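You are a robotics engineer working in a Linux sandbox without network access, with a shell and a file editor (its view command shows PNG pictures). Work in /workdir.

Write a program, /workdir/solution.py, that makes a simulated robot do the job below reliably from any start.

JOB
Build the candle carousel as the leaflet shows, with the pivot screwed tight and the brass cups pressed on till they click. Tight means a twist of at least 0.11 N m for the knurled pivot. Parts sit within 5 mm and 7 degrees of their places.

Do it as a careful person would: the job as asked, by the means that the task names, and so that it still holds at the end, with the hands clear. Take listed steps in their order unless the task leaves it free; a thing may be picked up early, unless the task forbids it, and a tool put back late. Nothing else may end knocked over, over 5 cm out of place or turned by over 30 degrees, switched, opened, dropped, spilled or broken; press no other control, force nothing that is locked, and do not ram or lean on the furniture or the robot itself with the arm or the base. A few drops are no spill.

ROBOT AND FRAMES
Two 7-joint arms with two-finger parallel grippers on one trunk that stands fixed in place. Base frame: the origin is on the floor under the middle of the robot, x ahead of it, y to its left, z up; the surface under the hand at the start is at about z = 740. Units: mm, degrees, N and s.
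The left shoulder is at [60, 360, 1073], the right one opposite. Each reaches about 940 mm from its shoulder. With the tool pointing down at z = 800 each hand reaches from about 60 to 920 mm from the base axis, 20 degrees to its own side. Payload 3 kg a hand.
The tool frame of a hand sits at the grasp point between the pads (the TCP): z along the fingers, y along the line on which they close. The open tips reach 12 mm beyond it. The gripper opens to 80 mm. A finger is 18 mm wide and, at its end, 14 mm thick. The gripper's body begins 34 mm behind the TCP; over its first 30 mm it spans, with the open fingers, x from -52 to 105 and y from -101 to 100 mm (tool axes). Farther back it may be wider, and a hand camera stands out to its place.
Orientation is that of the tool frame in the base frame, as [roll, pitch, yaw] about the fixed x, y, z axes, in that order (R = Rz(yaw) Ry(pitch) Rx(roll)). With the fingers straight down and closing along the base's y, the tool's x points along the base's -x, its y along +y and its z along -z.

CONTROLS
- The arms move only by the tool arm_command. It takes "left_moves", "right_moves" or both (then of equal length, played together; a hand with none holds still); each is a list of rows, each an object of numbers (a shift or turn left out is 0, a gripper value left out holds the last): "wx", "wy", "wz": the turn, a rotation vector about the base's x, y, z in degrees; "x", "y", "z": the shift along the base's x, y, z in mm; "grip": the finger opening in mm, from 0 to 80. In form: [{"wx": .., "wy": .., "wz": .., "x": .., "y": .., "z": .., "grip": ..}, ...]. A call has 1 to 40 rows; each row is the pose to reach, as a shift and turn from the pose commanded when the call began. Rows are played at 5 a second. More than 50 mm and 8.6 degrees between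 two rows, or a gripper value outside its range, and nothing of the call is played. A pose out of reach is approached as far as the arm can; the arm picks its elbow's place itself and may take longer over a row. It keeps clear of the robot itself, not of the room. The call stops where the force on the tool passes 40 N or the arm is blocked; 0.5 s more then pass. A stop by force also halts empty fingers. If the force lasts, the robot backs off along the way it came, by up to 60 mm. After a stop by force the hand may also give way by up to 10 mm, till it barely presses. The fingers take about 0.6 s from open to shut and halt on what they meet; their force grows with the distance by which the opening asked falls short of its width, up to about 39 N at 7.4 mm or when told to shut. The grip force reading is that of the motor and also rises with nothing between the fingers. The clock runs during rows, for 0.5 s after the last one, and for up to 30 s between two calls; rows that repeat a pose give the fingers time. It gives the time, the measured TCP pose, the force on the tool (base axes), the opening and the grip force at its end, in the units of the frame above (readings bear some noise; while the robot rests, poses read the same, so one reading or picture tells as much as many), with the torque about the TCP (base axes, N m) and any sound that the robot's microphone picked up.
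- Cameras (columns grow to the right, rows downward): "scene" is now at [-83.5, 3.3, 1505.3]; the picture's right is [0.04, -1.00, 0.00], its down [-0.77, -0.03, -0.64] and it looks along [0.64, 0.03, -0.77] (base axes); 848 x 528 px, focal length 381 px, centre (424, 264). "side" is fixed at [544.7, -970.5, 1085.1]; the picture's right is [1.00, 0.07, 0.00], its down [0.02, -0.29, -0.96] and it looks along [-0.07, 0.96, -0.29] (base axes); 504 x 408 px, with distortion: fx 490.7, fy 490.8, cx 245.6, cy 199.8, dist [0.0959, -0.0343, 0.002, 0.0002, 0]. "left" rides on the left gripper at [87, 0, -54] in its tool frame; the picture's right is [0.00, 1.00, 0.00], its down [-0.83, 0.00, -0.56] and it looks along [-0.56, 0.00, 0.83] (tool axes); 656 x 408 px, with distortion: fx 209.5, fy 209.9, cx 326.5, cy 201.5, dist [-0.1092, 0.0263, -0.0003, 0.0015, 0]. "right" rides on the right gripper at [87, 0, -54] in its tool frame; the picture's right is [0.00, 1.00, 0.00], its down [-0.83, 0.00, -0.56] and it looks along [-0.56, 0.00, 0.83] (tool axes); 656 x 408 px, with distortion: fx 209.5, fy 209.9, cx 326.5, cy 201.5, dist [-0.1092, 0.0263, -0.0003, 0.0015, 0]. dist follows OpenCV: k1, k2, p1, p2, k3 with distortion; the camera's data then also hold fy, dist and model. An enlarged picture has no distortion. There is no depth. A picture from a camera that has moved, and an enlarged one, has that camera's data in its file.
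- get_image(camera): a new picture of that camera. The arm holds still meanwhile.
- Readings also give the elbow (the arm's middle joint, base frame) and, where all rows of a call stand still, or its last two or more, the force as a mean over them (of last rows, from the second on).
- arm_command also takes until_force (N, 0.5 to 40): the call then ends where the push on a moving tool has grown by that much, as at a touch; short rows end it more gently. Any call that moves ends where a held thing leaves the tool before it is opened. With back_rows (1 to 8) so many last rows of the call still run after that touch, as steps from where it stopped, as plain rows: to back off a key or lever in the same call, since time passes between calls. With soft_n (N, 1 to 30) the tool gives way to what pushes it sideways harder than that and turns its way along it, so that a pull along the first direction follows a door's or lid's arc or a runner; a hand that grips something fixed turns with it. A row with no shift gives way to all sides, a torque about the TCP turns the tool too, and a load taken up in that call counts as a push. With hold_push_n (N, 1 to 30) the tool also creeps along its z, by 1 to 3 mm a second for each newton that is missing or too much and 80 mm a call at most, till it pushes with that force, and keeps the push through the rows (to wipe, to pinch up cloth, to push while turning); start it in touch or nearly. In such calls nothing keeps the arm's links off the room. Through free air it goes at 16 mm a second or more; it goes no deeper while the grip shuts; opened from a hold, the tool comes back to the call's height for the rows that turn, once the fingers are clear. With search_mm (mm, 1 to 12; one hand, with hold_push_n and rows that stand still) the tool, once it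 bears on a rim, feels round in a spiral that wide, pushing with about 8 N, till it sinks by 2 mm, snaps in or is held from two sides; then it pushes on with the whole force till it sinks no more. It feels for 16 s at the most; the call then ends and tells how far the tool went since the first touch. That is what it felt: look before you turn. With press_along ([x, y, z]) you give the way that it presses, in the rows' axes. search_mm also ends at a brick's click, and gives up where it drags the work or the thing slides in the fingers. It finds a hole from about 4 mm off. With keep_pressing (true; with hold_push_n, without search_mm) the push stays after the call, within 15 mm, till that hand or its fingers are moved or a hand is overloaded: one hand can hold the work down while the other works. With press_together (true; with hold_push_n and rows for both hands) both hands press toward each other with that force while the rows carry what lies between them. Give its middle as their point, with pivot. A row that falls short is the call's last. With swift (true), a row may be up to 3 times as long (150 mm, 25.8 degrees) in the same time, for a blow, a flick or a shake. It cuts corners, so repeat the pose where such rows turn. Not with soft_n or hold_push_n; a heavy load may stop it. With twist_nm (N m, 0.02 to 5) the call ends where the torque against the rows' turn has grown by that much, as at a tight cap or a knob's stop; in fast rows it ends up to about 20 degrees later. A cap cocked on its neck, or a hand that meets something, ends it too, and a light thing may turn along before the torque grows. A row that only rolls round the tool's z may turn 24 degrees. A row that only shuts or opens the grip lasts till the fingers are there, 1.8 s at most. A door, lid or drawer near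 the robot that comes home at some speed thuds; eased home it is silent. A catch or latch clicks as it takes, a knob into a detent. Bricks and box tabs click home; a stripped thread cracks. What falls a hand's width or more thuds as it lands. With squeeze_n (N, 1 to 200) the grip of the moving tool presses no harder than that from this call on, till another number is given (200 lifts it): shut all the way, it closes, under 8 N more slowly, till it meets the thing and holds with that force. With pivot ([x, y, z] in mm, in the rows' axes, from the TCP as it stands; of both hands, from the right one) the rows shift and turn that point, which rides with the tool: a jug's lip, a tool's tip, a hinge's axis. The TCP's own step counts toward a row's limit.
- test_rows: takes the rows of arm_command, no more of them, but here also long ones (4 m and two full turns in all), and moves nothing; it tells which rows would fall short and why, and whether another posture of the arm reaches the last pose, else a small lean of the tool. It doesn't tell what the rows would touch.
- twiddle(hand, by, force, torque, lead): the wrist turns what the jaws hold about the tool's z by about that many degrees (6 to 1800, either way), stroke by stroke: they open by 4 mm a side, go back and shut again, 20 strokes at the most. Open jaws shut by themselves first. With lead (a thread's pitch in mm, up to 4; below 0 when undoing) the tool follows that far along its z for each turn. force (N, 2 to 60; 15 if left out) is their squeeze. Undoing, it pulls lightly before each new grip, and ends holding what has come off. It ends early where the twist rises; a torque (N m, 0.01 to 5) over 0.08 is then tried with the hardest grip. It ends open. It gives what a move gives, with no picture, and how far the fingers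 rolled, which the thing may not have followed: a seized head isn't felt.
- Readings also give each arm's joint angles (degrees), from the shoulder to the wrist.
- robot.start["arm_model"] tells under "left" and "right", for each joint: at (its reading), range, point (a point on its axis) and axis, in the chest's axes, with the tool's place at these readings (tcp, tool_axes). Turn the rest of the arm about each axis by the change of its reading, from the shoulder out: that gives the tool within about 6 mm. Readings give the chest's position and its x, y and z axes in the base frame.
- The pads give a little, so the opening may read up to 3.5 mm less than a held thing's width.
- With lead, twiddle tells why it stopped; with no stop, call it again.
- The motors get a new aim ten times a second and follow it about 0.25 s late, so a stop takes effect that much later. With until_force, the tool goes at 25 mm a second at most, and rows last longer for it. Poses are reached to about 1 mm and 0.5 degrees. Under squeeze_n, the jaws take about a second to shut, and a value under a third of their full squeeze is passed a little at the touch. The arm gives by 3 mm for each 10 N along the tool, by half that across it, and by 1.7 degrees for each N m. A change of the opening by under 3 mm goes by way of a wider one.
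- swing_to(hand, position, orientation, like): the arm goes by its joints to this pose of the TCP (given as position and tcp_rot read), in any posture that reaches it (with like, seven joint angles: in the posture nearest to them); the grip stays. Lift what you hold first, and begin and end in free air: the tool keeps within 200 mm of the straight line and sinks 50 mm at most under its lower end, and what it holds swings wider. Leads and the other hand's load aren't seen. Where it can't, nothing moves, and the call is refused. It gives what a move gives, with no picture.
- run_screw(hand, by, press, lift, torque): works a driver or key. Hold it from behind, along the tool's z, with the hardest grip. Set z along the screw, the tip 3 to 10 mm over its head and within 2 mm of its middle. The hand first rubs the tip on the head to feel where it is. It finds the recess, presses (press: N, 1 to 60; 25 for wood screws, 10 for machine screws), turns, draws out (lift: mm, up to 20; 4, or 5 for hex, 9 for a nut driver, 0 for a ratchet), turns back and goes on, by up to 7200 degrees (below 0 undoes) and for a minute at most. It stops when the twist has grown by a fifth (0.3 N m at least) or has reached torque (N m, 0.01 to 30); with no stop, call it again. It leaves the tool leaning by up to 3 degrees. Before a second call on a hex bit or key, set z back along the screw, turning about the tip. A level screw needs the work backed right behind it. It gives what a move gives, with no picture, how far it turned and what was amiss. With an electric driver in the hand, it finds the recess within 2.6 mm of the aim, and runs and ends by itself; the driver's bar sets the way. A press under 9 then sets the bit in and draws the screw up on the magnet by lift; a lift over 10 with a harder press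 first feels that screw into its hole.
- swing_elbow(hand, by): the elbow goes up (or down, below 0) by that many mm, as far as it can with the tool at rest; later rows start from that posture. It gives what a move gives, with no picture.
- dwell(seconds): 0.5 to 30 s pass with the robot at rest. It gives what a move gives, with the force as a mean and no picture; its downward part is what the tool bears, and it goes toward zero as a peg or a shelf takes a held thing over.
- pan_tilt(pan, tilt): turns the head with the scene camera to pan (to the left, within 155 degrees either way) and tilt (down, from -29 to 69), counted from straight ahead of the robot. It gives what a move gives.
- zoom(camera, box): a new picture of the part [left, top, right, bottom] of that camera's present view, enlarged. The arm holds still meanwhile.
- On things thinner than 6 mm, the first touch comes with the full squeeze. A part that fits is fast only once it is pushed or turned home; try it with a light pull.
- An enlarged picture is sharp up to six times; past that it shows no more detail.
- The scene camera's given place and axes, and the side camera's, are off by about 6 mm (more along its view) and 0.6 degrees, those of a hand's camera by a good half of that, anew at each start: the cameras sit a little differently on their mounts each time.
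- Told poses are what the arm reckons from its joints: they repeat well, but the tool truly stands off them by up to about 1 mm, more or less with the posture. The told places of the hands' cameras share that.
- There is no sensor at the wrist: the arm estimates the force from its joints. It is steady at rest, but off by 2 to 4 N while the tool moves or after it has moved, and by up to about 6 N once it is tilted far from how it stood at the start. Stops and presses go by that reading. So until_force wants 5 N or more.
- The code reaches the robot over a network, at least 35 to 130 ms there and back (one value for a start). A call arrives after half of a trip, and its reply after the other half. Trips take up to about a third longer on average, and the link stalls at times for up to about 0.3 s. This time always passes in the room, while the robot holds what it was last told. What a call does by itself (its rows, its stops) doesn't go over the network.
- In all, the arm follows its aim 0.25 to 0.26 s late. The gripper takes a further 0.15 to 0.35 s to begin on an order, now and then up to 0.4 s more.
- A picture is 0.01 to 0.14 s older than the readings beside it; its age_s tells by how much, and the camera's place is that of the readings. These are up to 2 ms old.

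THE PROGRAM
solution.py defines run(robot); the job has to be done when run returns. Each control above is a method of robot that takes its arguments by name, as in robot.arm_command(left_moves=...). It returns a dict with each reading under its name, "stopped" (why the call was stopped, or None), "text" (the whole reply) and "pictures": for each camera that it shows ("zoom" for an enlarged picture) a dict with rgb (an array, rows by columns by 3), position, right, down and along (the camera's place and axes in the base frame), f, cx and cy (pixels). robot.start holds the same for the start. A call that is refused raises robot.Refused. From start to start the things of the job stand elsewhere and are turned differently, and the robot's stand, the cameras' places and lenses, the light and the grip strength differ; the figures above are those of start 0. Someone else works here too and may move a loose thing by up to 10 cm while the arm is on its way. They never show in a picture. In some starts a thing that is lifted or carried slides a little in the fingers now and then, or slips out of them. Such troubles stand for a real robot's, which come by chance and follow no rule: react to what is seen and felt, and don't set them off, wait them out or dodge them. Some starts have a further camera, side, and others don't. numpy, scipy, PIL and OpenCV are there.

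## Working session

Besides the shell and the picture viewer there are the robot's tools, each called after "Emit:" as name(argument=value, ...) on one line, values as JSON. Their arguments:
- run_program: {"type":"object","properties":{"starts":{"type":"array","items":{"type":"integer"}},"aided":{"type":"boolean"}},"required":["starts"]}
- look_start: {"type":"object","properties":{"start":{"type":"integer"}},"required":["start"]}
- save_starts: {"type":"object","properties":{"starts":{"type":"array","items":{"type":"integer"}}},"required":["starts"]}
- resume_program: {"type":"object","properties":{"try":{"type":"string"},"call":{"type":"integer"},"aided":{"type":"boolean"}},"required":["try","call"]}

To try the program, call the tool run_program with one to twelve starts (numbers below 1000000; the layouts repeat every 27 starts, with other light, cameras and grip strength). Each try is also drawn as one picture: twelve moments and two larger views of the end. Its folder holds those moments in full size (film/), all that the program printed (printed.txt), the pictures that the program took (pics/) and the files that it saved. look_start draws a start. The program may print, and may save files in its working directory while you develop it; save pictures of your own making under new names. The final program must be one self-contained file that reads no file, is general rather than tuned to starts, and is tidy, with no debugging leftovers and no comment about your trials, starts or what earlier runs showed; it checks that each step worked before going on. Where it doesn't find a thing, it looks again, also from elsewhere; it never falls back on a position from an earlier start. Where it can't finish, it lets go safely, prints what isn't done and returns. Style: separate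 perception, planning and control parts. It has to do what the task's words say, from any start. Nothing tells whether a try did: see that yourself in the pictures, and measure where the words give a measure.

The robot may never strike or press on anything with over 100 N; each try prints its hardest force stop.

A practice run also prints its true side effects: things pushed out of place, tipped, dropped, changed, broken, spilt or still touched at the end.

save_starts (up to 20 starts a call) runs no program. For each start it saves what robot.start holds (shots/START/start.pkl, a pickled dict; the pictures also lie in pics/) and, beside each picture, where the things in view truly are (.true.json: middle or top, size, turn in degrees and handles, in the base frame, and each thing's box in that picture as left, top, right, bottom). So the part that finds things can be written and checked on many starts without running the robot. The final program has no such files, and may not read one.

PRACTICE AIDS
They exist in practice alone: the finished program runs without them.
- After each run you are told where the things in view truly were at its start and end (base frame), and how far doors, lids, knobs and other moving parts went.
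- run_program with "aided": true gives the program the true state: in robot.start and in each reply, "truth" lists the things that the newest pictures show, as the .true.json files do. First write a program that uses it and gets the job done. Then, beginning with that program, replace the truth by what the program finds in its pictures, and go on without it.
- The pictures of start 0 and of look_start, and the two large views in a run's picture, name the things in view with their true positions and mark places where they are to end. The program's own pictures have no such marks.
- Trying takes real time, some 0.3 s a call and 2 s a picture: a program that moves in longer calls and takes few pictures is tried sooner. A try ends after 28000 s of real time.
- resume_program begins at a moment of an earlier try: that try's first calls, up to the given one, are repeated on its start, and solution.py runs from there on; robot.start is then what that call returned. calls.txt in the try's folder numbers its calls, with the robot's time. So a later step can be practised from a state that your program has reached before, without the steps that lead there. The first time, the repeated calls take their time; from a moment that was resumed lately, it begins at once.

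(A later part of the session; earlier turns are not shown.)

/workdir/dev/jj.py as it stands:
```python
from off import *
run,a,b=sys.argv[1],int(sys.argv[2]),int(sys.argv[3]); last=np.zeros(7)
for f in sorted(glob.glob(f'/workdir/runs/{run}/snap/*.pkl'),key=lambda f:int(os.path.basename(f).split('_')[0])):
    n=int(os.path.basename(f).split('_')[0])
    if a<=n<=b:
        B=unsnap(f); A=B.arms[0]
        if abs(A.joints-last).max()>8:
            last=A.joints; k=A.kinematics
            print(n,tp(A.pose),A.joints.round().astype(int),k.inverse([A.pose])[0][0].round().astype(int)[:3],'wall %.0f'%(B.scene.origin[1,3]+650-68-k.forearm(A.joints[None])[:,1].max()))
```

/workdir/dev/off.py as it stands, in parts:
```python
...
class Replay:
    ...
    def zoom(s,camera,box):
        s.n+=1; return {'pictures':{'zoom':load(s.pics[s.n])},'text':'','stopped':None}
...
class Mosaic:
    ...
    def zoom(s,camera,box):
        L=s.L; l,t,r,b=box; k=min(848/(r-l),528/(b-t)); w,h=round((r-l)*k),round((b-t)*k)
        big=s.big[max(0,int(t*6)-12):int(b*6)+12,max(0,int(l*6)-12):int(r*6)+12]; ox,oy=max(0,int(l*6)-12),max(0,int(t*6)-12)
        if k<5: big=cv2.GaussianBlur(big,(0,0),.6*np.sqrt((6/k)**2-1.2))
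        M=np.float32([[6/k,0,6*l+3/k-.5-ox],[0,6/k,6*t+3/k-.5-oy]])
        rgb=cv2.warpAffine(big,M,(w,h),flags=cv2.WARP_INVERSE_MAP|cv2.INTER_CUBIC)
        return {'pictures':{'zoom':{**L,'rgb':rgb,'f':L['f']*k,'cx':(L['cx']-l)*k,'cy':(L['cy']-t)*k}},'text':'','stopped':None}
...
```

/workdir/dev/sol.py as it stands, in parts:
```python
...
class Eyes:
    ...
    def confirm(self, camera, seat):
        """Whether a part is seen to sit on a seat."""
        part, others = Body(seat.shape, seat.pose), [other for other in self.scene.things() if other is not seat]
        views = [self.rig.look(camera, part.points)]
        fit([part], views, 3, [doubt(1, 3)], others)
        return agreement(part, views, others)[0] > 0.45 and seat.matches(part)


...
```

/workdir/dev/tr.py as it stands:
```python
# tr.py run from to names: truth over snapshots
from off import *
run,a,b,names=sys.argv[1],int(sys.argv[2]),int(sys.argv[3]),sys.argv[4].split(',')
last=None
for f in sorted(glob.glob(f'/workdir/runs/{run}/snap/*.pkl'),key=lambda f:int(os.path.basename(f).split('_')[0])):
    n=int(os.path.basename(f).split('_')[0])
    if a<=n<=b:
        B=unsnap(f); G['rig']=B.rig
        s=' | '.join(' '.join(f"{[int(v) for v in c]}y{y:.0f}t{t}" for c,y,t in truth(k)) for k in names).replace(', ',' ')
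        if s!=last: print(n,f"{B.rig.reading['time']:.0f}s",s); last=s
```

Emit:
run_program(starts=[28,32,33,35,36,37,41,45,46,48,49,53], aided=true)

```text
start 28: the program ran to its end; ended at 1020 s after 748 calls; force stops 0; side effects: none; picture: runs/031_start28/film.png
truly, at the start (base frame, mm): carousel turntable middle [734.0, 261.0, 823.0], turned -76.0 degrees; wooden cactus figure middle [503.0, -200.0, 775.0], turned -136.0 degrees; wooden cactus figure middle [572.0, -145.0, 775.0], turned -30.0 degrees; wooden cactus figure middle [824.0, -209.0, 766.0], turned 132.0 degrees; round pink tealight middle [640.0, -349.0, 757.0], turned 18.0 degrees; round pink tealight middle [569.0, -200.0, 757.0], turned -75.0 degrees; round pink tealight middle [654.0, -185.0, 757.0], turned -15.0 degrees; round pink tealight middle [865.0, -284.0, 748.0], turned -91.0 degrees; vane hub middle [509.0, 233.0, 757.0], turned 47.0 degrees; pink vane middle [494.0, 437.0, 751.0], turned -60.0 degrees; pink vane middle [570.0, 392.0, 771.0], turned 90.0 degrees; pink vane middle [622.0, 392.0, 771.0], turned 90.0 degrees; pink vane middle [674.0, 392.0, 771.0], turned 90.0 degrees; pink vane middle [726.0, 392.0, 771.0], turned 90.0 degrees; pink vane middle [778.0, 392.0, 771.0], turned 90.0 degrees; knurled pivot middle [882.0, 349.0, 779.0], turned -52.0 degrees
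truly, at the end (base frame, mm): carousel turntable middle [683.0, 41.0, 857.0], turned 25.0 degrees; wooden cactus figure middle [663.0, 12.0, 809.0], turned 149.0 degrees; wooden cactus figure middle [668.0, 73.0, 809.0], turned 136.0 degrees; wooden cactus figure middle [717.0, 38.0, 809.0], turned -77.0 degrees; round pink tealight middle [620.0, -13.0, 786.0], turned 48.0 degrees; round pink tealight middle [629.0, 104.0, 786.0], turned -45.0 degrees; round pink tealight middle [737.0, -22.0, 786.0], turned -30.0 degrees; round pink tealight middle [746.0, 95.0, 786.0], turned -61.0 degrees; vane hub middle [683.0, 41.0, 919.0], turned 23.0 degrees; pink vane middle [676.0, -25.0, 926.0], turned -97.0 degrees; pink vane middle [744.0, 67.0, 926.0], turned 23.0 degrees; pink vane middle [691.0, 106.0, 926.0], turned 83.0 degrees; pink vane middle [630.0, 80.0, 926.0], turned 143.0 degrees; pink vane middle [736.0, 2.0, 926.0], turned -37.0 degrees; pink vane middle [623.0, 15.0, 926.0], turned -157.0 degrees; knurled pivot middle [683.0, 41.0, 806.0], turned -85.0 degrees
217 the pivot is tight
1020 the carousel is built
real 1761 cpu 195

start 32: the program ran to its end; ended at 1287 s after 884 calls; force stops 0; side effects: none; picture: runs/031_start32/film.png
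truly, at the start (base frame, mm): carousel turntable middle [683.0, 240.0, 823.0], turned -90.0 degrees; wooden cactus figure middle [744.0, -250.0, 758.0], turned 59.0 degrees; wooden cactus figure middle [581.0, -248.0, 775.0], turned -9.0 degrees; wooden cactus figure middle [774.0, -229.0, 766.0], turned 62.0 degrees; round pink tealight middle [698.0, -377.0, 757.0], turned 5.0 degrees; round pink tealight middle [647.0, -227.0, 757.0], turned 77.0 degrees; round pink tealight middle [767.0, -334.0, 754.0], turned 164.0 degrees; round pink tealight middle [613.0, -331.0, 757.0], turned -36.0 degrees; vane hub middle [564.0, 255.0, 757.0], turned 17.0 degrees; pink vane middle [432.0, 243.0, 751.0], turned 42.0 degrees; pink vane middle [441.0, 436.0, 756.0], turned 87.0 degrees; pink vane middle [590.0, 488.0, 751.0], turned 82.0 degrees; pink vane middle [819.0, 396.0, 746.0], turned 177.0 degrees; pink vane middle [692.0, 420.0, 762.0], turned -142.0 degrees; pink vane middle [802.0, 327.0, 751.0], turned 173.0 degrees; knurled pivot middle [445.0, 52.0, 788.0], turned -94.0 degrees
truly, at the end (base frame, mm): carousel turntable middle [632.0, 42.0, 857.0], turned 151.0 degrees; wooden cactus figure middle [667.0, 42.0, 809.0], turned 165.0 degrees; wooden cactus figure middle [615.0, 11.0, 809.0], turned -54.0 degrees; wooden cactus figure middle [615.0, 72.0, 809.0], turned -11.0 degrees; round pink tealight middle [689.0, -18.0, 786.0], turned 35.0 degrees; round pink tealight middle [573.0, -15.0, 786.0], turned 92.0 degrees; round pink tealight middle [693.0, 99.0, 786.0], turned -151.0 degrees; round pink tealight middle [576.0, 102.0, 786.0], turned -7.0 degrees; vane hub middle [633.0, 42.0, 919.0], turned -90.0 degrees; pink vane middle [633.0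, -24.0, 926.0], turned -90.0 degrees; pink vane middle [690.0, 9.0, 926.0], turned -30.0 degrees; pink vane middle [575.0, 9.0, 926.0], turned -150.0 degrees; pink vane middle [576.0, 75.0, 926.0], turned 150.0 degrees; pink vane middle [690.0, 74.0, 926.0], turned 30.0 degrees; pink vane middle [633.0, 107.0, 926.0], turned 90.0 degrees; knurled pivot middle [632.0, 42.0, 806.0], turned -80.0 degrees
237 the pivot is tight
364 trying again: the fingers missed the cup
416 trying again: the right arm stopped: stopped in row 6 (right hand): the force on the tool changed by as much as was asked; the commanded pose now lies
982 trying again: the vane or its seat has moved
989 trying again: the vane or its seat has moved
1112 trying again: the left arm stopped: stopped in row 6 (left hand): the arm was blocked (forearm on something outside); the commanded pose is now the me
1287 the carousel is built
real 2226 cpu 317

start 33: the program ran to its end; ended at 1054 s after 770 calls; force stops 0; side effects: none; picture: runs/031_start33/film.png
truly, at the start (base frame, mm): carousel turntable middle [683.0, 290.0, 823.0], turned -90.0 degrees; wooden cactus figure middle [743.0, -289.0, 775.0], turned -60.0 degrees; wooden cactus figure middle [657.0, -254.0, 775.0], turned -124.0 degrees; wooden cactus figure middle [635.0, -202.0, 775.0], turned 164.0 degrees; round pink tealight middle [645.0, -130.0, 757.0], turned -25.0 degrees; round pink tealight middle [574.0, -135.0, 757.0], turned 46.0 degrees; round pink tealight middle [453.0, -41.0, 757.0], turned 13.0 degrees; round pink tealight middle [488.0, -122.0, 757.0], turned 80.0 degrees; vane hub middle [568.0, 290.0, 757.0], turned -90.0 degrees; pink vane middle [445.0, 270.0, 752.0], turned -132.0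 degrees; pink vane middle [520.0, 442.0, 771.0], turned 90.0 degrees; pink vane middle [572.0, 442.0, 771.0], turned 90.0 degrees; pink vane middle [820.0, 361.0, 746.0], turned 141.0 degrees; pink vane middle [676.0, 442.0, 771.0], turned 90.0 degrees; pink vane middle [793.0, 480.0, 746.0], turned 79.0 degrees; knurled pivot middle [412.0, 21.0, 779.0], turned -87.0 degrees
truly, at the end (base frame, mm): carousel turntable middle [631.0, 90.0, 857.0], turned 25.0 degrees; wooden cactus figure middle [666.0, 87.0, 809.0], turned 105.0 degrees; wooden cactus figure middle [616.0, 122.0, 809.0], turned 73.0 degrees; wooden cactus figure middle [612.0, 62.0, 809.0], turned 104.0 degrees; round pink tealight middle [694.0, 144.0, 786.0], turned 4.0 degrees; round pink tealight middle [686.0, 28.0, 786.0], turned 46.0 degrees; round pink tealight middle [577.0, 153.0, 786.0], turned 42.0 degrees; round pink tealight middle [568.0, 36.0, 786.0], turned 95.0 degrees; vane hub middle [631.0, 90.0, 919.0], turned -95.0 degrees; pink vane middle [637.0, 156.0, 926.0], turned 85.0 degrees; pink vane middle [685.0, 53.0, 926.0], turned -35.0 degrees; pink vane middle [691.0, 118.0, 926.0], turned 25.0 degrees; pink vane middle [577.0, 128.0, 926.0], turned 145.0 degrees; pink vane middle [572.0, 62.0, 926.0], turned -155.0 degrees; pink vane middle [626.0, 25.0, 926.0], turned -95.0 degrees; knurled pivot middle [631.0, 90.0, 806.0], turned -60.0 degrees
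220 the pivot is tight
1054 the carousel is built
real 1900 cpu 211

start 35: the program ran to its end; ended at 1202 s after 806 calls; force stops 0; side effects: none; picture: runs/031_start35/film.png
truly, at the start (base frame, mm): carousel turntable middle [733.0, 240.0, 823.0], turned -90.0 degrees; wooden cactus figure middle [557.0, -356.0, 775.0], turned -142.0 degrees; wooden cactus figure middle [692.0, -280.0, 775.0], turned 3.0 degrees; wooden cactus figure middle [820.0, -261.0, 766.0], turned -150.0 degrees; round pink tealight middle [527.0, -166.0, 757.0], turned -64.0 degrees; round pink tealight middle [607.0, -195.0, 757.0], turned -90.0 degrees; round pink tealight middle [704.0, -448.0, 748.0], turned 162.0 degrees; round pink tealight middle [812.0, -333.0, 756.0], turned 120.0 degrees; vane hub middle [477.0, 209.0, 755.0], turned -84.0 degrees; pink vane middle [675.0, 495.0, 748.0], turned -16.0 degrees; pink vane middle [514.0, 489.0, 749.0], turned -25.0 degrees; pink vane middle [614.0, 393.0, 762.0], turned -176.0 degrees; pink vane middle [864.0, 365.0, 746.0], turned 163.0 degrees; pink vane middle [726.0, 392.0, 771.0], turned 90.0 degrees; pink vane middle [840.0, 466.0, 751.0], turned 1.0 degrees; knurled pivot middle [645.0, 234.0, 788.0], turned 131.0 degrees
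truly, at the end (base frame, mm): carousel turntable middle [683.0, 41.0, 857.0], turned 29.0 degrees; wooden cactus figure middle [666.0, 11.0, 809.0], turned 137.0 degrees; wooden cactus figure middle [666.0, 72.0, 809.0], turned -149.0 degrees; wooden cactus figure middle [718.0, 41.0, 809.0], turned 33.0 degrees; round pink tealight middle [745.0, 97.0, 786.0], turned -34.0 degrees; round pink tealight middle [622.0, -16.0, 786.0], turned -75.0 degrees; round pink tealight middle [739.0, -20.0, 786.0], turned -168.0 degrees; round pink tealight middle [628.0, 102.0, 786.0], turned 153.0 degrees; vane hub middle [683.0, 41.0, 919.0], turned -91.0 degrees; pink vane middle [740.0, 7.0, 926.0], turned -31.0 degrees; pink vane middle [682.0, -25.0, 926.0], turned -91.0 degrees; pink vane middle [685.0, 107.0, 926.0], turned 89.0 degrees; pink vane middle [627.0, 75.0, 926.0], turned 149.0 degrees; pink vane middle [741.0, 72.0, 926.0], turned 29.0 degrees; pink vane middle [625.0, 10.0, 926.0], turned -151.0 degrees; knurled pivot middle [683.0, 41.0, 806.0], turned 114.0 degrees
276 the pivot is tight
1202 the carousel is built
real 2138 cpu 296

start 36: the program ran to its end; ended at 1106 s after 767 calls; force stops 0; side effects: none; picture: runs/031_start36/film.png
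truly, at the start (base frame, mm): carousel turntable middle [733.0, 140.0, 823.0], turned -90.0 degrees; wooden cactus figure middle [802.0, -400.0, 775.0], turned 139.0 degrees; wooden cactus figure middle [610.0, -530.0, 766.0], turned 94.0 degrees; wooden cactus figure middle [769.0, -455.0, 775.0], turned 96.0 degrees; round pink tealight middle [495.0, -134.0, 757.0], turned -122.0 degrees; round pink tealight middle [707.0, -246.0, 757.0], turned -109.0 degrees; round pink tealight middle [600.0, -365.0, 757.0], turned 117.0 degrees; round pink tealight middle [685.0, -313.0, 757.0], turned -141.0 degrees; vane hub middle [542.0, 192.0, 757.0], turned -173.0 degrees; pink vane middle [470.0, 304.0, 749.0], turned 68.0 degrees; pink vane middle [570.0, 292.0, 771.0], turned 90.0 degrees; pink vane middle [622.0, 292.0, 771.0], turned 90.0 degrees; pink vane middle [849.0, 228.0, 751.0], turned -6.0 degrees; pink vane middle [726.0, 292.0, 771.0], turned 90.0 degrees; pink vane middle [784.0, 349.0, 752.0], turned 83.0 degrees; knurled pivot middle [655.0, 213.0, 788.0], turned -6.0 degrees
truly, at the end (base frame, mm): carousel turntable middle [683.0, -59.0, 857.0], turned 27.0 degrees; wooden cactus figure middle [718.0, -61.0, 809.0], turned -71.0 degrees; wooden cactus figure middle [663.0, -88.0, 809.0], turned 79.0 degrees; wooden cactus figure middle [667.0, -28.0, 809.0], turned 19.0 degrees; round pink tealight middle [628.0, 4.0, 786.0], turned -122.0 degrees; round pink tealight middle [745.0, -5.0, 786.0], turned -65.0 degrees; round pink tealight middle [620.0, -113.0, 786.0], turned 132.0 degrees; round pink tealight middle [736.0, -122.0, 786.0], turned -126.0 degrees; vane hub middle [683.0, -59.0, 919.0], turned 144.0 degrees; pink vane middle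 [623.0, -86.0, 926.0], turned -156.0 degrees; pink vane middle [630.0, -20.0, 926.0], turned 144.0 degrees; pink vane middle [676.0, -124.0, 926.0], turned -96.0 degrees; pink vane middle [743.0, -32.0, 926.0], turned 24.0 degrees; pink vane middle [689.0, 7.0, 926.0], turned 84.0 degrees; pink vane middle [737.0, -97.0, 926.0], turned -36.0 degrees; knurled pivot middle [683.0, -59.0, 806.0], turned -24.0 degrees
229 the pivot is tight
1106 the carousel is built
real 1959 cpu 213

start 37: the program ran to its end; ended at 1280 s after 809 calls; force stops 1, the hardest at 40 N; side effects: none; picture: runs/031_start37/film.png
truly, at the start (base frame, mm): carousel turntable middle [633.0, 140.0, 823.0], turned -90.0 degrees; wooden cactus figure middle [486.0, -427.0, 775.0], turned -47.0 degrees; wooden cactus figure middle [615.0, -242.0, 775.0], turned 80.0 degrees; wooden cactus figure middle [605.0, -511.0, 766.0], turned -42.0 degrees; round pink tealight middle [613.0, -407.0, 757.0], turned 65.0 degrees; round pink tealight middle [381.0, -407.0, 754.0], turned -30.0 degrees; round pink tealight middle [516.0, -322.0, 757.0], turned -148.0 degrees; round pink tealight middle [696.0, -391.0, 757.0], turned -85.0 degrees; vane hub middle [518.0, 140.0, 757.0], turned -90.0 degrees; pink vane middle [377.0, -8.0, 751.0], turned -75.0 degrees; pink vane middle [387.0, 258.0, 755.0], turned -89.0 degrees; pink vane middle [522.0, 292.0, 771.0], turned 90.0 degrees; pink vane middle [574.0, 292.0, 771.0], turned 90.0 degrees; pink vane middle [659.0, 365.0, 751.0], turned 41.0 degrees; pink vane middle [756.0, 280.0, 746.0], turned 98.0 degrees; knurled pivot middle [447.0, 173.0, 788.0], turned 173.0 degrees
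truly, at the end (base frame, mm): carousel turntable middle [582.0, -59.0, 857.0], turned 143.0 degrees; wooden cactus figure middle [616.0, -63.0, 809.0], turned -2.0 degrees; wooden cactus figure middle [560.0, -86.0, 809.0], turned 3.0 degrees; wooden cactus figure middle [568.0, -27.0, 809.0], turned 137.0 degrees; round pink tealight middle [635.0, -122.0, 786.0], turned 95.0 degrees; round pink tealight middle [529.0, 5.0, 786.0], turned -11.0 degrees; round pink tealight middle [645.0, -6.0, 786.0], turned -133.0 degrees; round pink tealight middle [517.0, -112.0, 786.0], turned -59.0 degrees; vane hub middle [582.0, -59.0, 919.0], turned -98.0 degrees; pink vane middle [521.0, -84.0, 926.0], turned -158.0 degrees; pink vane middle [643.0, -34.0, 926.0], turned 22.0 degrees; pink vane middle [573.0, -124.0, 926.0], turned -98.0 degrees; pink vane middle [591.0, 6.0, 926.0], turned 82.0 degrees; pink vane middle [634.0, -100.0, 926.0], turned -38.0 degrees; pink vane middle [530.0, -18.0, 926.0], turned 142.0 degrees; knurled pivot middle [582.0, -59.0, 806.0], turned 153.0 degrees
222 the pivot is tight
931 trying again: the left arm stopped: stopped in row 2 (left hand): the force on the tool passed its limit at 40 N (the readings are from after the stop
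1107 trying again: the left arm stopped: stopped in row 5 (left hand): the force on the tool changed by as much as was asked; the commanded pose now lies o
1159 trying again: the right arm stopped: stopped in row 6 (right hand): the force on the tool changed by as much as was asked; the commanded pose now lies
1280 the carousel is built
real 2281 cpu 376

start 41: the program ran to its end; ended at 1033 s after 750 calls; force stops 0; side effects: none; picture: runs/031_start41/film.png
truly, at the start (base frame, mm): carousel turntable middle [644.0, 102.0, 823.0], turned 42.0 degrees; wooden cactus figure middle [568.0, -469.0, 775.0], turned -66.0 degrees; wooden cactus figure middle [442.0, -263.0, 775.0], turned -77.0 degrees; wooden cactus figure middle [734.0, -468.0, 775.0], turned 38.0 degrees; round pink tealight middle [635.0, -506.0, 757.0], turned 114.0 degrees; round pink tealight middle [652.0, -346.0, 757.0], turned -177.0 degrees; round pink tealight middle [443.0, -507.0, 757.0], turned -115.0 degrees; round pink tealight middle [803.0, -355.0, 748.0], turned 87.0 degrees; vane hub middle [447.0, -150.0, 757.0], turned 68.0 degrees; pink vane middle [420.0, 102.0, 749.0], turned -87.0 degrees; pink vane middle [520.0, 242.0, 771.0], turned 90.0 degrees; pink vane middle [449.0, 327.0, 747.0], turned -176.0 degrees; pink vane middle [624.0, 242.0, 771.0], turned 90.0 degrees; pink vane middle [796.0, 162.0, 751.0], turned -23.0 degrees; pink vane middle [801.0, 260.0, 751.0], turned 157.0 degrees; knurled pivot middle [527.0, 104.0, 788.0], turned 92.0 degrees
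truly, at the end (base frame, mm): carousel turntable middle [631.0, -109.0, 857.0], turned 143.0 degrees; wooden cactus figure middle [666.0, -113.0, 809.0], turned 37.0 degrees; wooden cactus figure middle [611.0, -137.0, 809.0], turned -152.0 degrees; wooden cactus figure middle [618.0, -77.0, 809.0], turned -55.0 degrees; round pink tealight middle [694.0, -55.0, 786.0], turned 159.0 degrees; round pink tealight middle [685.0, -172.0, 786.0], turned -147.0 degrees; round pink tealight middle [577.0, -46.0, 786.0], turned -59.0 degrees; round pink tealight middle [568.0, -162.0, 786.0], turned 117.0 degrees; vane hub middle [632.0, -109.0, 919.0], turned 84.0 degrees; pink vane middle [571.0, -135.0, 926.0], turned -156.0 degrees; pink vane middle [639.0, -43.0, 926.0], turned 84.0 degrees; pink vane middle [579.0, -69.0, 926.0], turned 143.0 degrees; pink vane middle [692.0, -83.0, 926.0], turned 24.0 degrees; pink vane middle [685.0, -148.0, 926.0], turned -36.0 degrees; pink vane middle [625.0, -174.0, 926.0], turned -97.0 degrees; knurled pivot middle [631.0, -109.0, 806.0], turned 57.0 degrees
239 the pivot is tight
1033 the carousel is built
real 1870 cpu 196

start 45: the program ran to its end; ended at 1180 s after 808 calls; force stops 0; side effects: none; picture: runs/031_start45/film.png
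truly, at the start (base frame, mm): carousel turntable middle [683.0, 190.0, 823.0], turned -90.0 degrees; wooden cactus figure middle [722.0, -325.0, 775.0], turned 166.0 degrees; wooden cactus figure middle [705.0, -235.0, 775.0], turned -6.0 degrees; wooden cactus figure middle [442.0, -460.0, 766.0], turned 170.0 degrees; round pink tealight middle [418.0, -389.0, 748.0], turned -108.0 degrees; round pink tealight middle [772.0, -267.0, 753.0], turned 27.0 degrees; round pink tealight middle [519.0, -255.0, 757.0], turned 97.0 degrees; round pink tealight middle [598.0, -500.0, 748.0], turned 88.0 degrees; vane hub middle [425.0, -20.0, 754.0], turned 43.0 degrees; pink vane middle [468.0, 342.0, 771.0], turned 90.0 degrees; pink vane middle [520.0, 342.0, 771.0], turned 90.0 degrees; pink vane middle [572.0, 342.0, 771.0], turned 90.0 degrees; pink vane middle [556.0, 224.0, 755.0], turned 97.0 degrees; pink vane middle [814.0, 391.0, 746.0], turned 83.0 degrees; pink vane middle [728.0, 342.0, 771.0], turned 90.0 degrees; knurled pivot middle [641.0, 416.0, 788.0], turned -16.0 degrees
truly, at the end (base frame, mm): carousel turntable middle [632.0, -8.0, 857.0], turned 144.0 degrees; wooden cactus figure middle [667.0, -12.0, 809.0], turned -51.0 degrees; wooden cactus figure middle [618.0, 24.0, 809.0], turned -61.0 degrees; wooden cactus figure middle [612.0, -37.0, 809.0], turned 64.0 degrees; round pink tealight middle [567.0, -59.0, 786.0], turned -78.0 degrees; round pink tealight middle [581.0, 57.0, 786.0], turned 25.0 degrees; round pink tealight middle [698.0, 43.0, 786.0], turned 112.0 degrees; round pink tealight middle [684.0, -73.0, 786.0], turned 144.0 degrees; vane hub middle [632.0, -8.0, 919.0], turned 22.0 degrees; pink vane middle [684.0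, -49.0, 926.0], turned -38.0 degrees; pink vane middle [571.0, -33.0, 926.0], turned -158.0 degrees; pink vane middle [623.0, -74.0, 926.0], turned -98.0 degrees; pink vane middle [693.0, 16.0, 926.0], turned 22.0 degrees; pink vane middle [581.0, 32.0, 926.0], turned 142.0 degrees; pink vane middle [642.0, 57.0, 926.0], turned 82.0 degrees; knurled pivot middle [632.0, -9.0, 806.0], turned -68.0 degrees
243 the pivot is tight
427 trying again: the tealight doesn't sit right
572 trying again: the left arm stopped: stopped in row 7 (left hand): the held thing left the tool; the commanded pose is now the measured one
573 trying again: the turntable slipped out of the fingers
1180 the carousel is built
real 2032 cpu 269

start 46: the program ran to its end; ended at 1047 s after 766 calls; force stops 0; side effects: none; picture: runs/031_start46/film.png
truly, at the start (base frame, mm): carousel turntable middle [683.0, 240.0, 823.0], turned -90.0 degrees; wooden cactus figure middle [631.0, -351.0, 775.0], turned 81.0 degrees; wooden cactus figure middle [817.0, -291.0, 749.0], turned -87.0 degrees; wooden cactus figure middle [674.0, -280.0, 775.0], turned -33.0 degrees; round pink tealight middle [450.0, -3.0, 757.0], turned -178.0 degrees; round pink tealight middle [442.0, -218.0, 757.0], turned 93.0 degrees; round pink tealight middle [509.0, -272.0, 757.0], turned -66.0 degrees; round pink tealight middle [648.0, -431.0, 748.0], turned 40.0 degrees; vane hub middle [445.0, 153.0, 757.0], turned -7.0 degrees; pink vane middle [453.0, 373.0, 769.0], turned -99.0 degrees; pink vane middle [520.0, 392.0, 771.0], turned 90.0 degrees; pink vane middle [572.0, 392.0, 771.0], turned 90.0 degrees; pink vane middle [624.0, 392.0, 771.0], turned 90.0 degrees; pink vane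 middle [804.0, 321.0, 746.0], turned 94.0 degrees; pink vane middle [800.0, 439.0, 751.0], turned 155.0 degrees; knurled pivot middle [480.0, 259.0, 788.0], turned 93.0 degrees
truly, at the end (base frame, mm): carousel turntable middle [632.0, 41.0, 857.0], turned 27.0 degrees; wooden cactus figure middle [613.0, 12.0, 809.0], turned 53.0 degrees; wooden cactus figure middle [616.0, 72.0, 809.0], turned -150.0 degrees; wooden cactus figure middle [666.0, 39.0, 809.0], turned 43.0 degrees; round pink tealight middle [577.0, 104.0, 786.0], turned -149.0 degrees; round pink tealight middle [694.0, 96.0, 786.0], turned -117.0 degrees; round pink tealight middle [569.0, -13.0, 786.0], turned -36.0 degrees; round pink tealight middle [687.0, -21.0, 786.0], turned 81.0 degrees; vane hub middle [632.0, 41.0, 919.0], turned -32.0 degrees; pink vane middle [635.0, 107.0, 926.0], turned 88.0 degrees; pink vane middle [688.0, 6.0, 926.0], turned -32.0 degrees; pink vane middle [690.0, 71.0, 926.0], turned 28.0 degrees; pink vane middle [574.0, 10.0, 926.0], turned -152.0 degrees; pink vane middle [629.0, -25.0, 926.0], turned -93.0 degrees; pink vane middle [576.0, 76.0, 926.0], turned 148.0 degrees; knurled pivot middle [631.0, 41.0, 806.0], turned 73.0 degrees
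217 the pivot is tight
1046 the carousel is built
real 1864 cpu 225

start 48: the program ran to its end; ended at 1114 s after 796 calls; force stops 0; side effects: none; picture: runs/031_start48/film.png
truly, at the start (base frame, mm): carousel turntable middle [789.0, 271.0, 823.0], turned 86.0 degrees; wooden cactus figure middle [736.0, -380.0, 775.0], turned 74.0 degrees; wooden cactus figure middle [734.0, -165.0, 775.0], turned 117.0 degrees; wooden cactus figure middle [836.0, -310.0, 775.0], turned 142.0 degrees; round pink tealight middle [523.0, -246.0, 753.0], turned -48.0 degrees; round pink tealight middle [581.0, -372.0, 757.0], turned -118.0 degrees; round pink tealight middle [767.0, -308.0, 757.0], turned 145.0 degrees; round pink tealight middle [811.0, -381.0, 757.0], turned 44.0 degrees; vane hub middle [644.0, 259.0, 757.0], turned 167.0 degrees; pink vane middle [568.0, 392.0, 771.0], turned 90.0 degrees; pink vane middle [620.0, 392.0, 771.0], turned 90.0 degrees; pink vane middle [687.0, 485.0, 751.0], turned 100.0 degrees; pink vane middle [894.0, 411.0, 746.0], turned 97.0 degrees; pink vane middle [776.0, 392.0, 771.0], turned 90.0 degrees; pink vane middle [828.0, 392.0, 771.0], turned 90.0 degrees; knurled pivot middle [559.0, 289.0, 788.0], turned 49.0 degrees
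truly, at the end (base frame, mm): carousel turntable middle [733.0, 42.0, 857.0], turned -93.0 degrees; wooden cactus figure middle [713.0, 13.0, 809.0], turned 104.0 degrees; wooden cactus figure middle [767.0, 40.0, 809.0], turned -78.0 degrees; wooden cactus figure middle [717.0, 73.0, 809.0], turned 63.0 degrees; round pink tealight middle [792.0, 98.0, 786.0], turned 13.0 degrees; round pink tealight middle [673.0, -16.0, 786.0], turned -88.0 degrees; round pink tealight middle [675.0, 101.0, 786.0], turned 145.0 degrees; round pink tealight middle [791.0, -18.0, 786.0], turned 59.0 degrees; vane hub middle [733.0, 42.0, 919.0], turned 147.0 degrees; pink vane middle [788.0, 6.0, 926.0], turned -33.0 degrees; pink vane middle [730.0, -24.0, 926.0], turned -93.0 degrees; pink vane middle [792.0, 71.0, 926.0], turned 27.0 degrees; pink vane middle [674.0, 12.0, 926.0], turned -153.0 degrees; pink vane middle [737.0, 107.0, 926.0], turned 87.0 degrees; pink vane middle [678.0, 78.0, 926.0], turned 147.0 degrees; knurled pivot middle [732.0, 41.0, 806.0], turned 33.0 degrees
235 the pivot is tight
1045 trying again: no vane can be grasped
1114 the carousel is built
real 2048 cpu 246

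start 49: the program ran to its end; ended at 1232 s after 811 calls; force stops 0; side effects: none; picture: runs/031_start49/film.png
truly, at the start (base frame, mm): carousel turntable middle [783.0, 240.0, 823.0], turned -90.0 degrees; wooden cactus figure middle [769.0, -368.0, 775.0], turned 21.0 degrees; wooden cactus figure middle [902.0, -319.0, 749.0], turned -90.0 degrees; wooden cactus figure middle [577.0, -174.0, 775.0], turned -17.0 degrees; round pink tealight middle [760.0, -148.0, 757.0], turned -176.0 degrees; round pink tealight middle [702.0, -415.0, 748.0], turned 141.0 degrees; round pink tealight middle [571.0, -262.0, 757.0], turned 84.0 degrees; round pink tealight middle [572.0, -356.0, 757.0], turned 158.0 degrees; vane hub middle [668.0, 240.0, 757.0], turned -90.0 degrees; pink vane middle [545.0, 489.0, 751.0], turned 107.0 degrees; pink vane middle [620.0, 392.0, 771.0], turned 90.0 degrees; pink vane middle [672.0, 392.0, 771.0], turned 90.0 degrees; pink vane middle [894.0, 400.0, 746.0], turned -107.0 degrees; pink vane middle [776.0, 392.0, 771.0], turned 90.0 degrees; pink vane middle [828.0, 392.0, 771.0], turned 90.0 degrees; knurled pivot middle [556.0, 153.0, 788.0], turned 94.0 degrees
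truly, at the end (base frame, mm): carousel turntable middle [732.0, 41.0, 857.0], turned 29.0 degrees; wooden cactus figure middle [767.0, 40.0, 809.0], turned -173.0 degrees; wooden cactus figure middle [714.0, 11.0, 809.0], turned 30.0 degrees; wooden cactus figure middle [715.0, 71.0, 809.0], turned 148.0 degrees; round pink tealight middle [795.0, 95.0, 786.0], turned -146.0 degrees; round pink tealight middle [678.0, 104.0, 786.0], turned -159.0 degrees; round pink tealight middle [670.0, -13.0, 786.0], turned 113.0 degrees; round pink tealight middle [786.0, -22.0, 786.0], turned 173.0 degrees; vane hub middle [732.0, 41.0, 919.0], turned -89.0 degrees; pink vane middle [675.0, 73.0, 926.0], turned 151.0 degrees; pink vane middle [676.0, 7.0, 926.0], turned -149.0 degrees; pink vane middle [734.0, -25.0, 926.0], turned -89.0 degrees; pink vane middle [790.0, 9.0, 926.0], turned -29.0 degrees; pink vane middle [731.0, 107.0, 926.0], turned 91.0 degrees; pink vane middle [789.0, 75.0, 926.0], turned 31.0 degrees; knurled pivot middle [732.0, 40.0, 806.0], turned 90.0 degrees
230 the pivot is tight
1232 the carousel is built
real 2097 cpu 271

start 53: the program ran to its end; ended at 1096 s after 780 calls; force stops 1, the hardest at 40 N; side effects: none; picture: runs/031_start53/film.png
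truly, at the start (base frame, mm): carousel turntable middle [683.0, 190.0, 823.0], turned -90.0 degrees; wooden cactus figure middle [489.0, -370.0, 775.0], turned -171.0 degrees; wooden cactus figure middle [645.0, -348.0, 775.0], turned 68.0 degrees; wooden cactus figure middle [796.0, -268.0, 749.0], turned -75.0 degrees; round pink tealight middle [418.0, -107.0, 748.0], turned -45.0 degrees; round pink tealight middle [433.0, -331.0, 755.0], turned -39.0 degrees; round pink tealight middle [642.0, -472.0, 748.0], turned 120.0 degrees; round pink tealight middle [574.0, -367.0, 757.0], turned -12.0 degrees; vane hub middle [427.0, 91.0, 755.0], turned 87.0 degrees; pink vane middle [430.0, 418.0, 746.0], turned -124.0 degrees; pink vane middle [458.0, 220.0, 753.0], turned -141.0 degrees; pink vane middle [572.0, 342.0, 771.0], turned 90.0 degrees; pink vane middle [624.0, 342.0, 771.0], turned 90.0 degrees; pink vane middle [816.0, 313.0, 746.0], turned -82.0 degrees; pink vane middle [694.0, 409.0, 751.0], turned 78.0 degrees; knurled pivot middle [591.0, 186.0, 788.0], turned -16.0 degrees
truly, at the end (base frame, mm): carousel turntable middle [632.0, -8.0, 857.0], turned 23.0 degrees; wooden cactus figure middle [618.0, 24.0, 809.0], turned -37.0 degrees; wooden cactus figure middle [666.0, -13.0, 809.0], turned 127.0 degrees; wooden cactus figure middle [611.0, -36.0, 809.0], turned -63.0 degrees; round pink tealight middle [696.0, 44.0, 786.0], turned -60.0 degrees; round pink tealight middle [579.0, 56.0, 786.0], turned -80.0 degrees; round pink tealight middle [684.0, -73.0, 786.0], turned 154.0 degrees; round pink tealight middle [567.0, -60.0, 786.0], turned 3.0 degrees; vane hub middle [632.0, -9.0, 919.0], turned 144.0 degrees; pink vane middle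 [639.0, 57.0, 926.0], turned 84.0 degrees; pink vane middle [579.0, 30.0, 926.0], turned 144.0 degrees; pink vane middle [692.0, 18.0, 926.0], turned 24.0 degrees; pink vane middle [572.0, -35.0, 926.0], turned -156.0 degrees; pink vane middle [625.0, -74.0, 926.0], turned -96.0 degrees; pink vane middle [685.0, -48.0, 926.0], turned -36.0 degrees; knurled pivot middle [631.0, -8.0, 806.0], turned -37.0 degrees
221 the pivot is tight
936 trying again: the left arm stopped: stopped in row 1 (left hand): the force on the tool passed its limit at 40 N (the readings are from after the stop
1096 the carousel is built
real 1965 cpu 253
```

```bash
cd /workdir/dev; X='inspect scene|holder|confirm.*True|>> (a |trying again: the [lr])'; F='s/\[.stopped in (row [0-9]+)[^:]*: (.{30}).*(.\] \[)/\1 \2 [/'; cat > tl.sh <<'E'
# tl.sh run from to [pattern]
sed -E 's/ c[0-9]+ / /; s/\[.stopped in (row [0-9]+)[^:]*: the (.{34}).*[a-z)].\] \[/\1 \2 [/; s/  */ /g; s/\[ /[/g; s/\. / /g; s/ ?\.?\]/]/g; s/ Tz .*//; s/\.0([,)]|\])/\1/g' /workdir/runs/$1/log.txt | grep -vE "inspect scene|confirm.*True|>> (a |trying again: the [lr])|${4:-holder}" | awk -v a=$2 -v b=$3 '{ if ($1+0>=a && $1+0<=b) print }' | cut -c1-140
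E
echo S37; bash tl.sh 031_start37 915 940; echo S53;  bash tl.sh 031_start53 920 940; echo S32;  bash tl.sh 031_start32 350 366;  bash tl.sh 031_start32 404 417; bash tl.sh 031_start32 975 990 'holder [bt]'; bash tl.sh 031_start32 1095 1113;  python jj.py 031_start32 700 770 | cut -c1-120 | tail -6; echo S45; bash tl.sh 031_start45 410 428
```

```text
S37
915s #627 plan vane 3 left cost 2.7 pick [639 355 768] lean18 yaw43 2.4 put [615 -84 940] lean0 yaw-38 0.0 
924s #630 study vane [658.3 365 752.5] [-34 13.5 41.2] 0.89 moved [1 0.7] ([659, 365, 751], 41, 36)
924s #630 plan vane 1 left cost 1.7 pick [640 354 769] lean18 yaw43 1.4 put [615 -84 940] lean0 yaw-38 0.0 
931s #634 !! left row 2 force on the tool passed its limit [640.4 354.6 773.3] [-17.4 36.7 15.1 116.3 15.9 32.4 24.4] 7.2
931s #635 load vane w7.2 0.72 d [-0.7 -0.1 2.5] [0.3 -2 -0.2]
938s #637 load vane w7.2 0.81 d [-0.5 -0.1 0.6] [0.4 -0.4 0]
S53
928s #640 study vane [695.4 408 751.8] [-30.6 14.4 77.8] 0.97 moved [0.8 0.2] ([695, 408, 751], 78, 34)
928s #640 plan vane 1 left cost 1.4 pick [688 388 769] lean17 yaw79 1.2 put [665 -33 940] lean0 yaw-37 -0.0 
933s #643 !! left row 1 force on the tool passed its limit [687.9 389.5 769.6] [-15.2 40.7 11 109.8 19.7 27.8 54.1] 7.2
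936s #647 study vane [693.2 409.3 751.8] [-30.5 14.4 75.4] 0.96 moved [0.6 0.3] ([693, 409, 751], 75, 34)
936s #647 plan vane 3 left cost 3.4 pick [681 382 771] lean24 yaw78 2.4 put [658 -28 940] lean0 yaw-37 0.4 
S32
352s #211 inspect right +cup[428 -251 754]t32 -cup[430 -254 753]
352s #212 study cup [427.2 -251.8 754.6] [30.2 -3.6 -47.8] 0.83 moved [1.2 2] 
352s #212 plan cup 1 right cost 2.6 pick [424 -254 765] lean6 yaw36 0.7 put [574 103 787] lean36 yaw120 1.2 
364s #219 study cup [426.5 -251.9 754] [24.7 -19.1 -55] 0.93 moved [1.4 0.8] 
364s #219 >> trying again: the fingers missed the cup
364s #219 plan cup 1 left cost 3.7 pick [421 -252 763] lean31 yaw180 3.0 put [575 101 786] lean0 yaw-30 0.7 
410s #245 study tealight [613.2 -331 756.5] [0 0 3.2] 0.98 moved [1.5 2.3] ([613, -331, 757], -36, 0)
410s #245 plan tealight 1 right cost 1.1 pick [613 -331 770] lean0 yaw-0 0.1 put [571 -16 799] lean0 yaw30 1.0 
414s #247 !! right row 6 force on the tool changed by as mu [613.9 -331.4 776.3] [3.3 31.3 -0.3 124.8 1.6 23.7 1.3] 48.6
416s #250 inspect right +tealight[622 -274 757]t2 -tealight[613 -331 757]
416s #251 plan tealight 4 right cost 1.7 pick [648 -226 769] lean2 yaw15 0.7 put [571 -16 799] lean0 yaw30 1.0 
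980s #665 lower 14.8/0 12.7/0 10.2/1 3.0/1 1.6/3 0.0/3 -1.2/4 -3.1/3 -2.9/1 False
982s #667 load vane w7.7 0.87 d [1.8 0 -1.3] [0 2.5 0.1]
982s #670 holder hub [632.8 42.6 911.4] t0.4 y-119.7 0.30/430 [-1.3 0.2 127.9]
982s #670 >> trying again: the vane or its seat has moved
982s #671 load vane w7.7 0.89 d [-1.2 -0.1 -0.9] [0 3.4 -0.1]
989s #673 load vane w7.7 0.90 d [-0.7 0 0.7] [-0 -0.3 0]
989s #676 holder hub [632.8 41.6 910.9] t0.4 y-60.5 0.11/473 [0.3 0.4 128]
989s #676 >> trying again: the vane or its seat has moved
989s #677 load vane w7.7 0.91 d [-0.1 0 0.2] [-0 -0.2 0]
1105s #762 study vane [818.9 395.6 747.2] [-29.4 9.1 177.3] 0.97 moved [0.9 0.2] ([819, 396, 746], 177, 31)
1105s #762 plan vane 1 left cost 4.6 pick [840 392 760] lean46 yaw175 2.4 put [595 63 938] lean36 yaw150 1.5 
1110s #764 !! left row 6 arm was blocked (forearm on someth [840.6 392 766.9] [6.8 63.5 -15.9 88.4 -19.9 -18.2 -157.3] 18.7
1112s #768 study vane [818.5 395.5 747.1] [-29.3 9.2 177.4] 0.98 moved [0.5 0.4] ([819, 396, 746], 177, 31)
1112s #768 plan vane 2 left cost 6.4 pick [840 393 761] lean22 yaw-13 4.8 put [668 21 938] lean12 yaw150 1.4 
703 [633.  84. 957.] lean26 yaw88 [ -3  21  26 114  23  40  92] [19 19  2] wall 289
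725 [ 380.  360. 1243.] lean0 yaw0 [-10 -42   6 131   4  91  -5] [  0 -42   0] wall 208
760 [800. 390. 798.] lean45 yaw176 [   7   54  -15  102  -22  -22 -158] [-1 53 -2] wall 144
769 [818. 391. 810.] lean23 yaw-13 [ 21  54 -26  89  42  22 -40] [-2 50 -1] wall 224
S45
411s #248 load tealight w36.3 0.91 d [0.8 -0 4.9] [0 -0.7 0]
413s #251 load tealight w36.3 0.92 d [-0.1 -0 0] [0 -0 0]
421s #259 lower 8.5/-2 5.7/1 3.6/1 2.3/2 2.2/8 2.3/1 False
424s #263 confirm tealight False [566.9 -59.9 786.7] ([567, -60, 788], 129, 7)
427s #266 confirm tealight False [566.8 -60.1 786.6] ([567, -60, 788], 129, 7)
427s #268 study tealight [565.5 -60.9 793.5] [0.2 -8.8 30.8] 0.96 moved [1.5 3] ([567, -60, 788], 129, 7)
427s #268 >> trying again: the tealight doesn't sit right
427s #268 plan tealight 4 right cost -0.2 pick [564 -62 807] lean9 yaw47 -1.2 put [683 -74 800] lean0 yaw-0 1.0 
```

```bash
cd /workdir/dev; python tr.py 031_start32 650 724 hub | cut -c1-90; bash tl.sh 031_start32 940 1040 'holder [bt]|load.* d \[-?0' | grep -v '^98' | cut -c1-125; cat > /workdir/solution.py <<'E'
from PIL import Image
import numpy as np
def run(robot):
    a=robot.zoom(camera='scene',box=[130,100,450,320])['pictures']['zoom']['rgb']
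    Image.fromarray(a).save('/workdir/v/b.png'); Image.fromarray(a).save('b.png')
E
```

```text
651 967s [635 45 938]y31t6
652 967s [635 44 938]y31t6
666 982s [635 44 937]y30t3
672 989s [633 44 948]y90t9
678 1000s [632 41 948]y-90t8
679 1000s [632 40 948]y-90t8
683 1006s [632 41 919]y-91t0
941s #630 holder hub [632.6 41.5 911.6] t0.2 y-119.6 0.86/478 [0.1 0.2 128.1]
945s #635 holder hub [632.6 41.4 911.2] t0.2 y-119.7 0.86/483 [0.1 0.3 128]
959s #645 lower 15.3/0 12.7/1 10.3/1 4.0/3 1.5/3 -0.0/4 -1.5/3 -2.5/3 -2.4/1 False
960s #650 holder hub [633.7 43.4 911.4] t0.9 y-119.5 0.32/450 [-0.4 0.2 128]
967s #655 holder hub [633 43.4 911.4] t0.7 y-119.3 0.41/435 [-0.6 -0.1 128]
1000s #682 holder hub [632.3 43.6 911.3] t0.5 y-60.5 0.26/478 [-1.3 -1.4 128.1]
1006s #687 holder hub [631.9 40.4 911.3] t0.1 y-60.8 0.85/467 [0.6 0.2 128]
1012s #692 holder hub [631.8 40.5 911.3] t0.2 y-60.8 0.86/470 [0.6 0.1 128.1]
1019s #697 lower 14.8/0 13.1/1 12.0/5 12.4/2 False
1020s #699 load vane w7.7 0.93 d [2.5 0 0.5] [-0.1 -4 0.1]
1020s #702 holder hub [631.9 41.1 911.4] t0.2 y-61.1 0.84/459 [0.6 0.1 128.1]
1025s #707 holder hub [631.9 40.9 911.4] t0.3 y-61.2 0.85/446 [0.7 0.1 128]
1037s #717 lower 15.5/1 13.0/1 10.5/1 3.4/0 1.2/-0 0.4/3 -1.0/4 -1.6/6 -1.3/3 False
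1040s #722 holder hub [632 41 911.6] t0.1 y-60.8 0.86/510 [0.5 -0.1 128.1]
1040s #723 plan vane 3 right cost 3.4 pick [404 222 764] lean19 yaw-135 2.2 put [632 10 940] lean12 yaw89 0.4 
```

Emit:
resume_program(try="031_start32", call=764)

```text
start 32: the program ran to its end; ended at 1110 s after 1 calls; force stops 0; side effects: carousel board is still touched; picture: runs/032_start32/film.png
truly, at the start (base frame, mm): carousel turntable middle [683.0, 240.0, 823.0], turned -90.0 degrees; wooden cactus figure middle [744.0, -250.0, 758.0], turned 59.0 degrees; wooden cactus figure middle [581.0, -248.0, 775.0], turned -9.0 degrees; wooden cactus figure middle [774.0, -229.0, 766.0], turned 62.0 degrees; round pink tealight middle [698.0, -377.0, 757.0], turned 5.0 degrees; round pink tealight middle [647.0, -227.0, 757.0], turned 77.0 degrees; round pink tealight middle [767.0, -334.0, 754.0], turned 164.0 degrees; round pink tealight middle [613.0, -331.0, 757.0], turned -36.0 degrees; vane hub middle [564.0, 255.0, 757.0], turned 17.0 degrees; pink vane middle [432.0, 243.0, 751.0], turned 42.0 degrees; pink vane middle [441.0, 436.0, 756.0], turned 87.0 degrees; pink vane middle [590.0, 488.0, 751.0], turned 82.0 degrees; pink vane middle [819.0, 396.0, 746.0], turned 177.0 degrees; pink vane middle [692.0, 420.0, 762.0], turned -142.0 degrees; pink vane middle [802.0, 327.0, 751.0], turned 173.0 degrees; knurled pivot middle [445.0, 52.0, 788.0], turned -94.0 degrees
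truly, at the end (base frame, mm): carousel turntable middle [632.0, 42.0, 857.0], turned 150.0 degrees; wooden cactus figure middle [667.0, 42.0, 809.0], turned 165.0 degrees; wooden cactus figure middle [615.0, 12.0, 809.0], turned -55.0 degrees; wooden cactus figure middle [614.0, 72.0, 809.0], turned -12.0 degrees; round pink tealight middle [689.0, -18.0, 786.0], turned 35.0 degrees; round pink tealight middle [572.0, -15.0, 786.0], turned 92.0 degrees; round pink tealight middle [693.0, 99.0, 786.0], turned -151.0 degrees; round pink tealight middle [576.0, 102.0, 786.0], turned -7.0 degrees; vane hub middle [632.0, 42.0, 919.0], turned -90.0 degrees; pink vane middle [632.0, -24.0, 926.0], turned -90.0 degrees; pink vane middle [441.0, 436.0, 756.0], turned 87.0 degrees; pink vane middle [575.0, 9.0, 926.0], turned -150.0 degrees; pink vane middle [819.0, 396.0, 746.0], turned 177.0 degrees; pink vane middle [689.0, 74.0, 926.0], turned 30.0 degrees; pink vane middle [632.0, 108.0, 926.0], turned 90.0 degrees; knurled pivot middle [632.0, 42.0, 806.0], turned -80.0 degrees
```

```bash
cd /workdir/dev; python sh.py 031_start32 635 650 655 670 682; python - <<'E'
from PIL import Image
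a=Image.open('/workdir/v/a.png'); b=Image.open('/workdir/runs/032_start32/b.png').resize((480,330)); a.paste(b,(960,340)); a.save('/workdir/v/a.png')
E
bash tl.sh 031_start32 925 979 'holder' | cut -c1-125
```

```text
926s #619 study vane [802.1 326.4 751.4] [-28.3 3.8 173.3] 0.97 moved [0.7 0.1] ([802, 327, 751], 173, 29)
926s #619 plan vane 1 left cost 3.9 pick [824 321 762] lean40 yaw171 1.8 put [596 20 938] lean36 yaw-150 1.4 
936s #625 load vane w7.7 0.96 d [-0.7 -0 -0.1] [0 1.9 -0.2]
941s #627 load vane w7.7 0.95 d [0.3 0 -0.5] [-0.1 -0.2 0]
945s #632 load vane w7.7 0.92 d [0.1 0 -0.1] [-0 0.2 -0]
959s #645 lower 15.3/0 12.7/1 10.3/1 4.0/3 1.5/3 -0.0/4 -1.5/3 -2.5/3 -2.4/1 False
960s #647 load vane w7.7 0.92 d [0.8 0 -1.9] [-0 6.2 0]
967s #652 load vane w7.7 0.91 d [0 0 -0.1] [-0 0.4 0]
```

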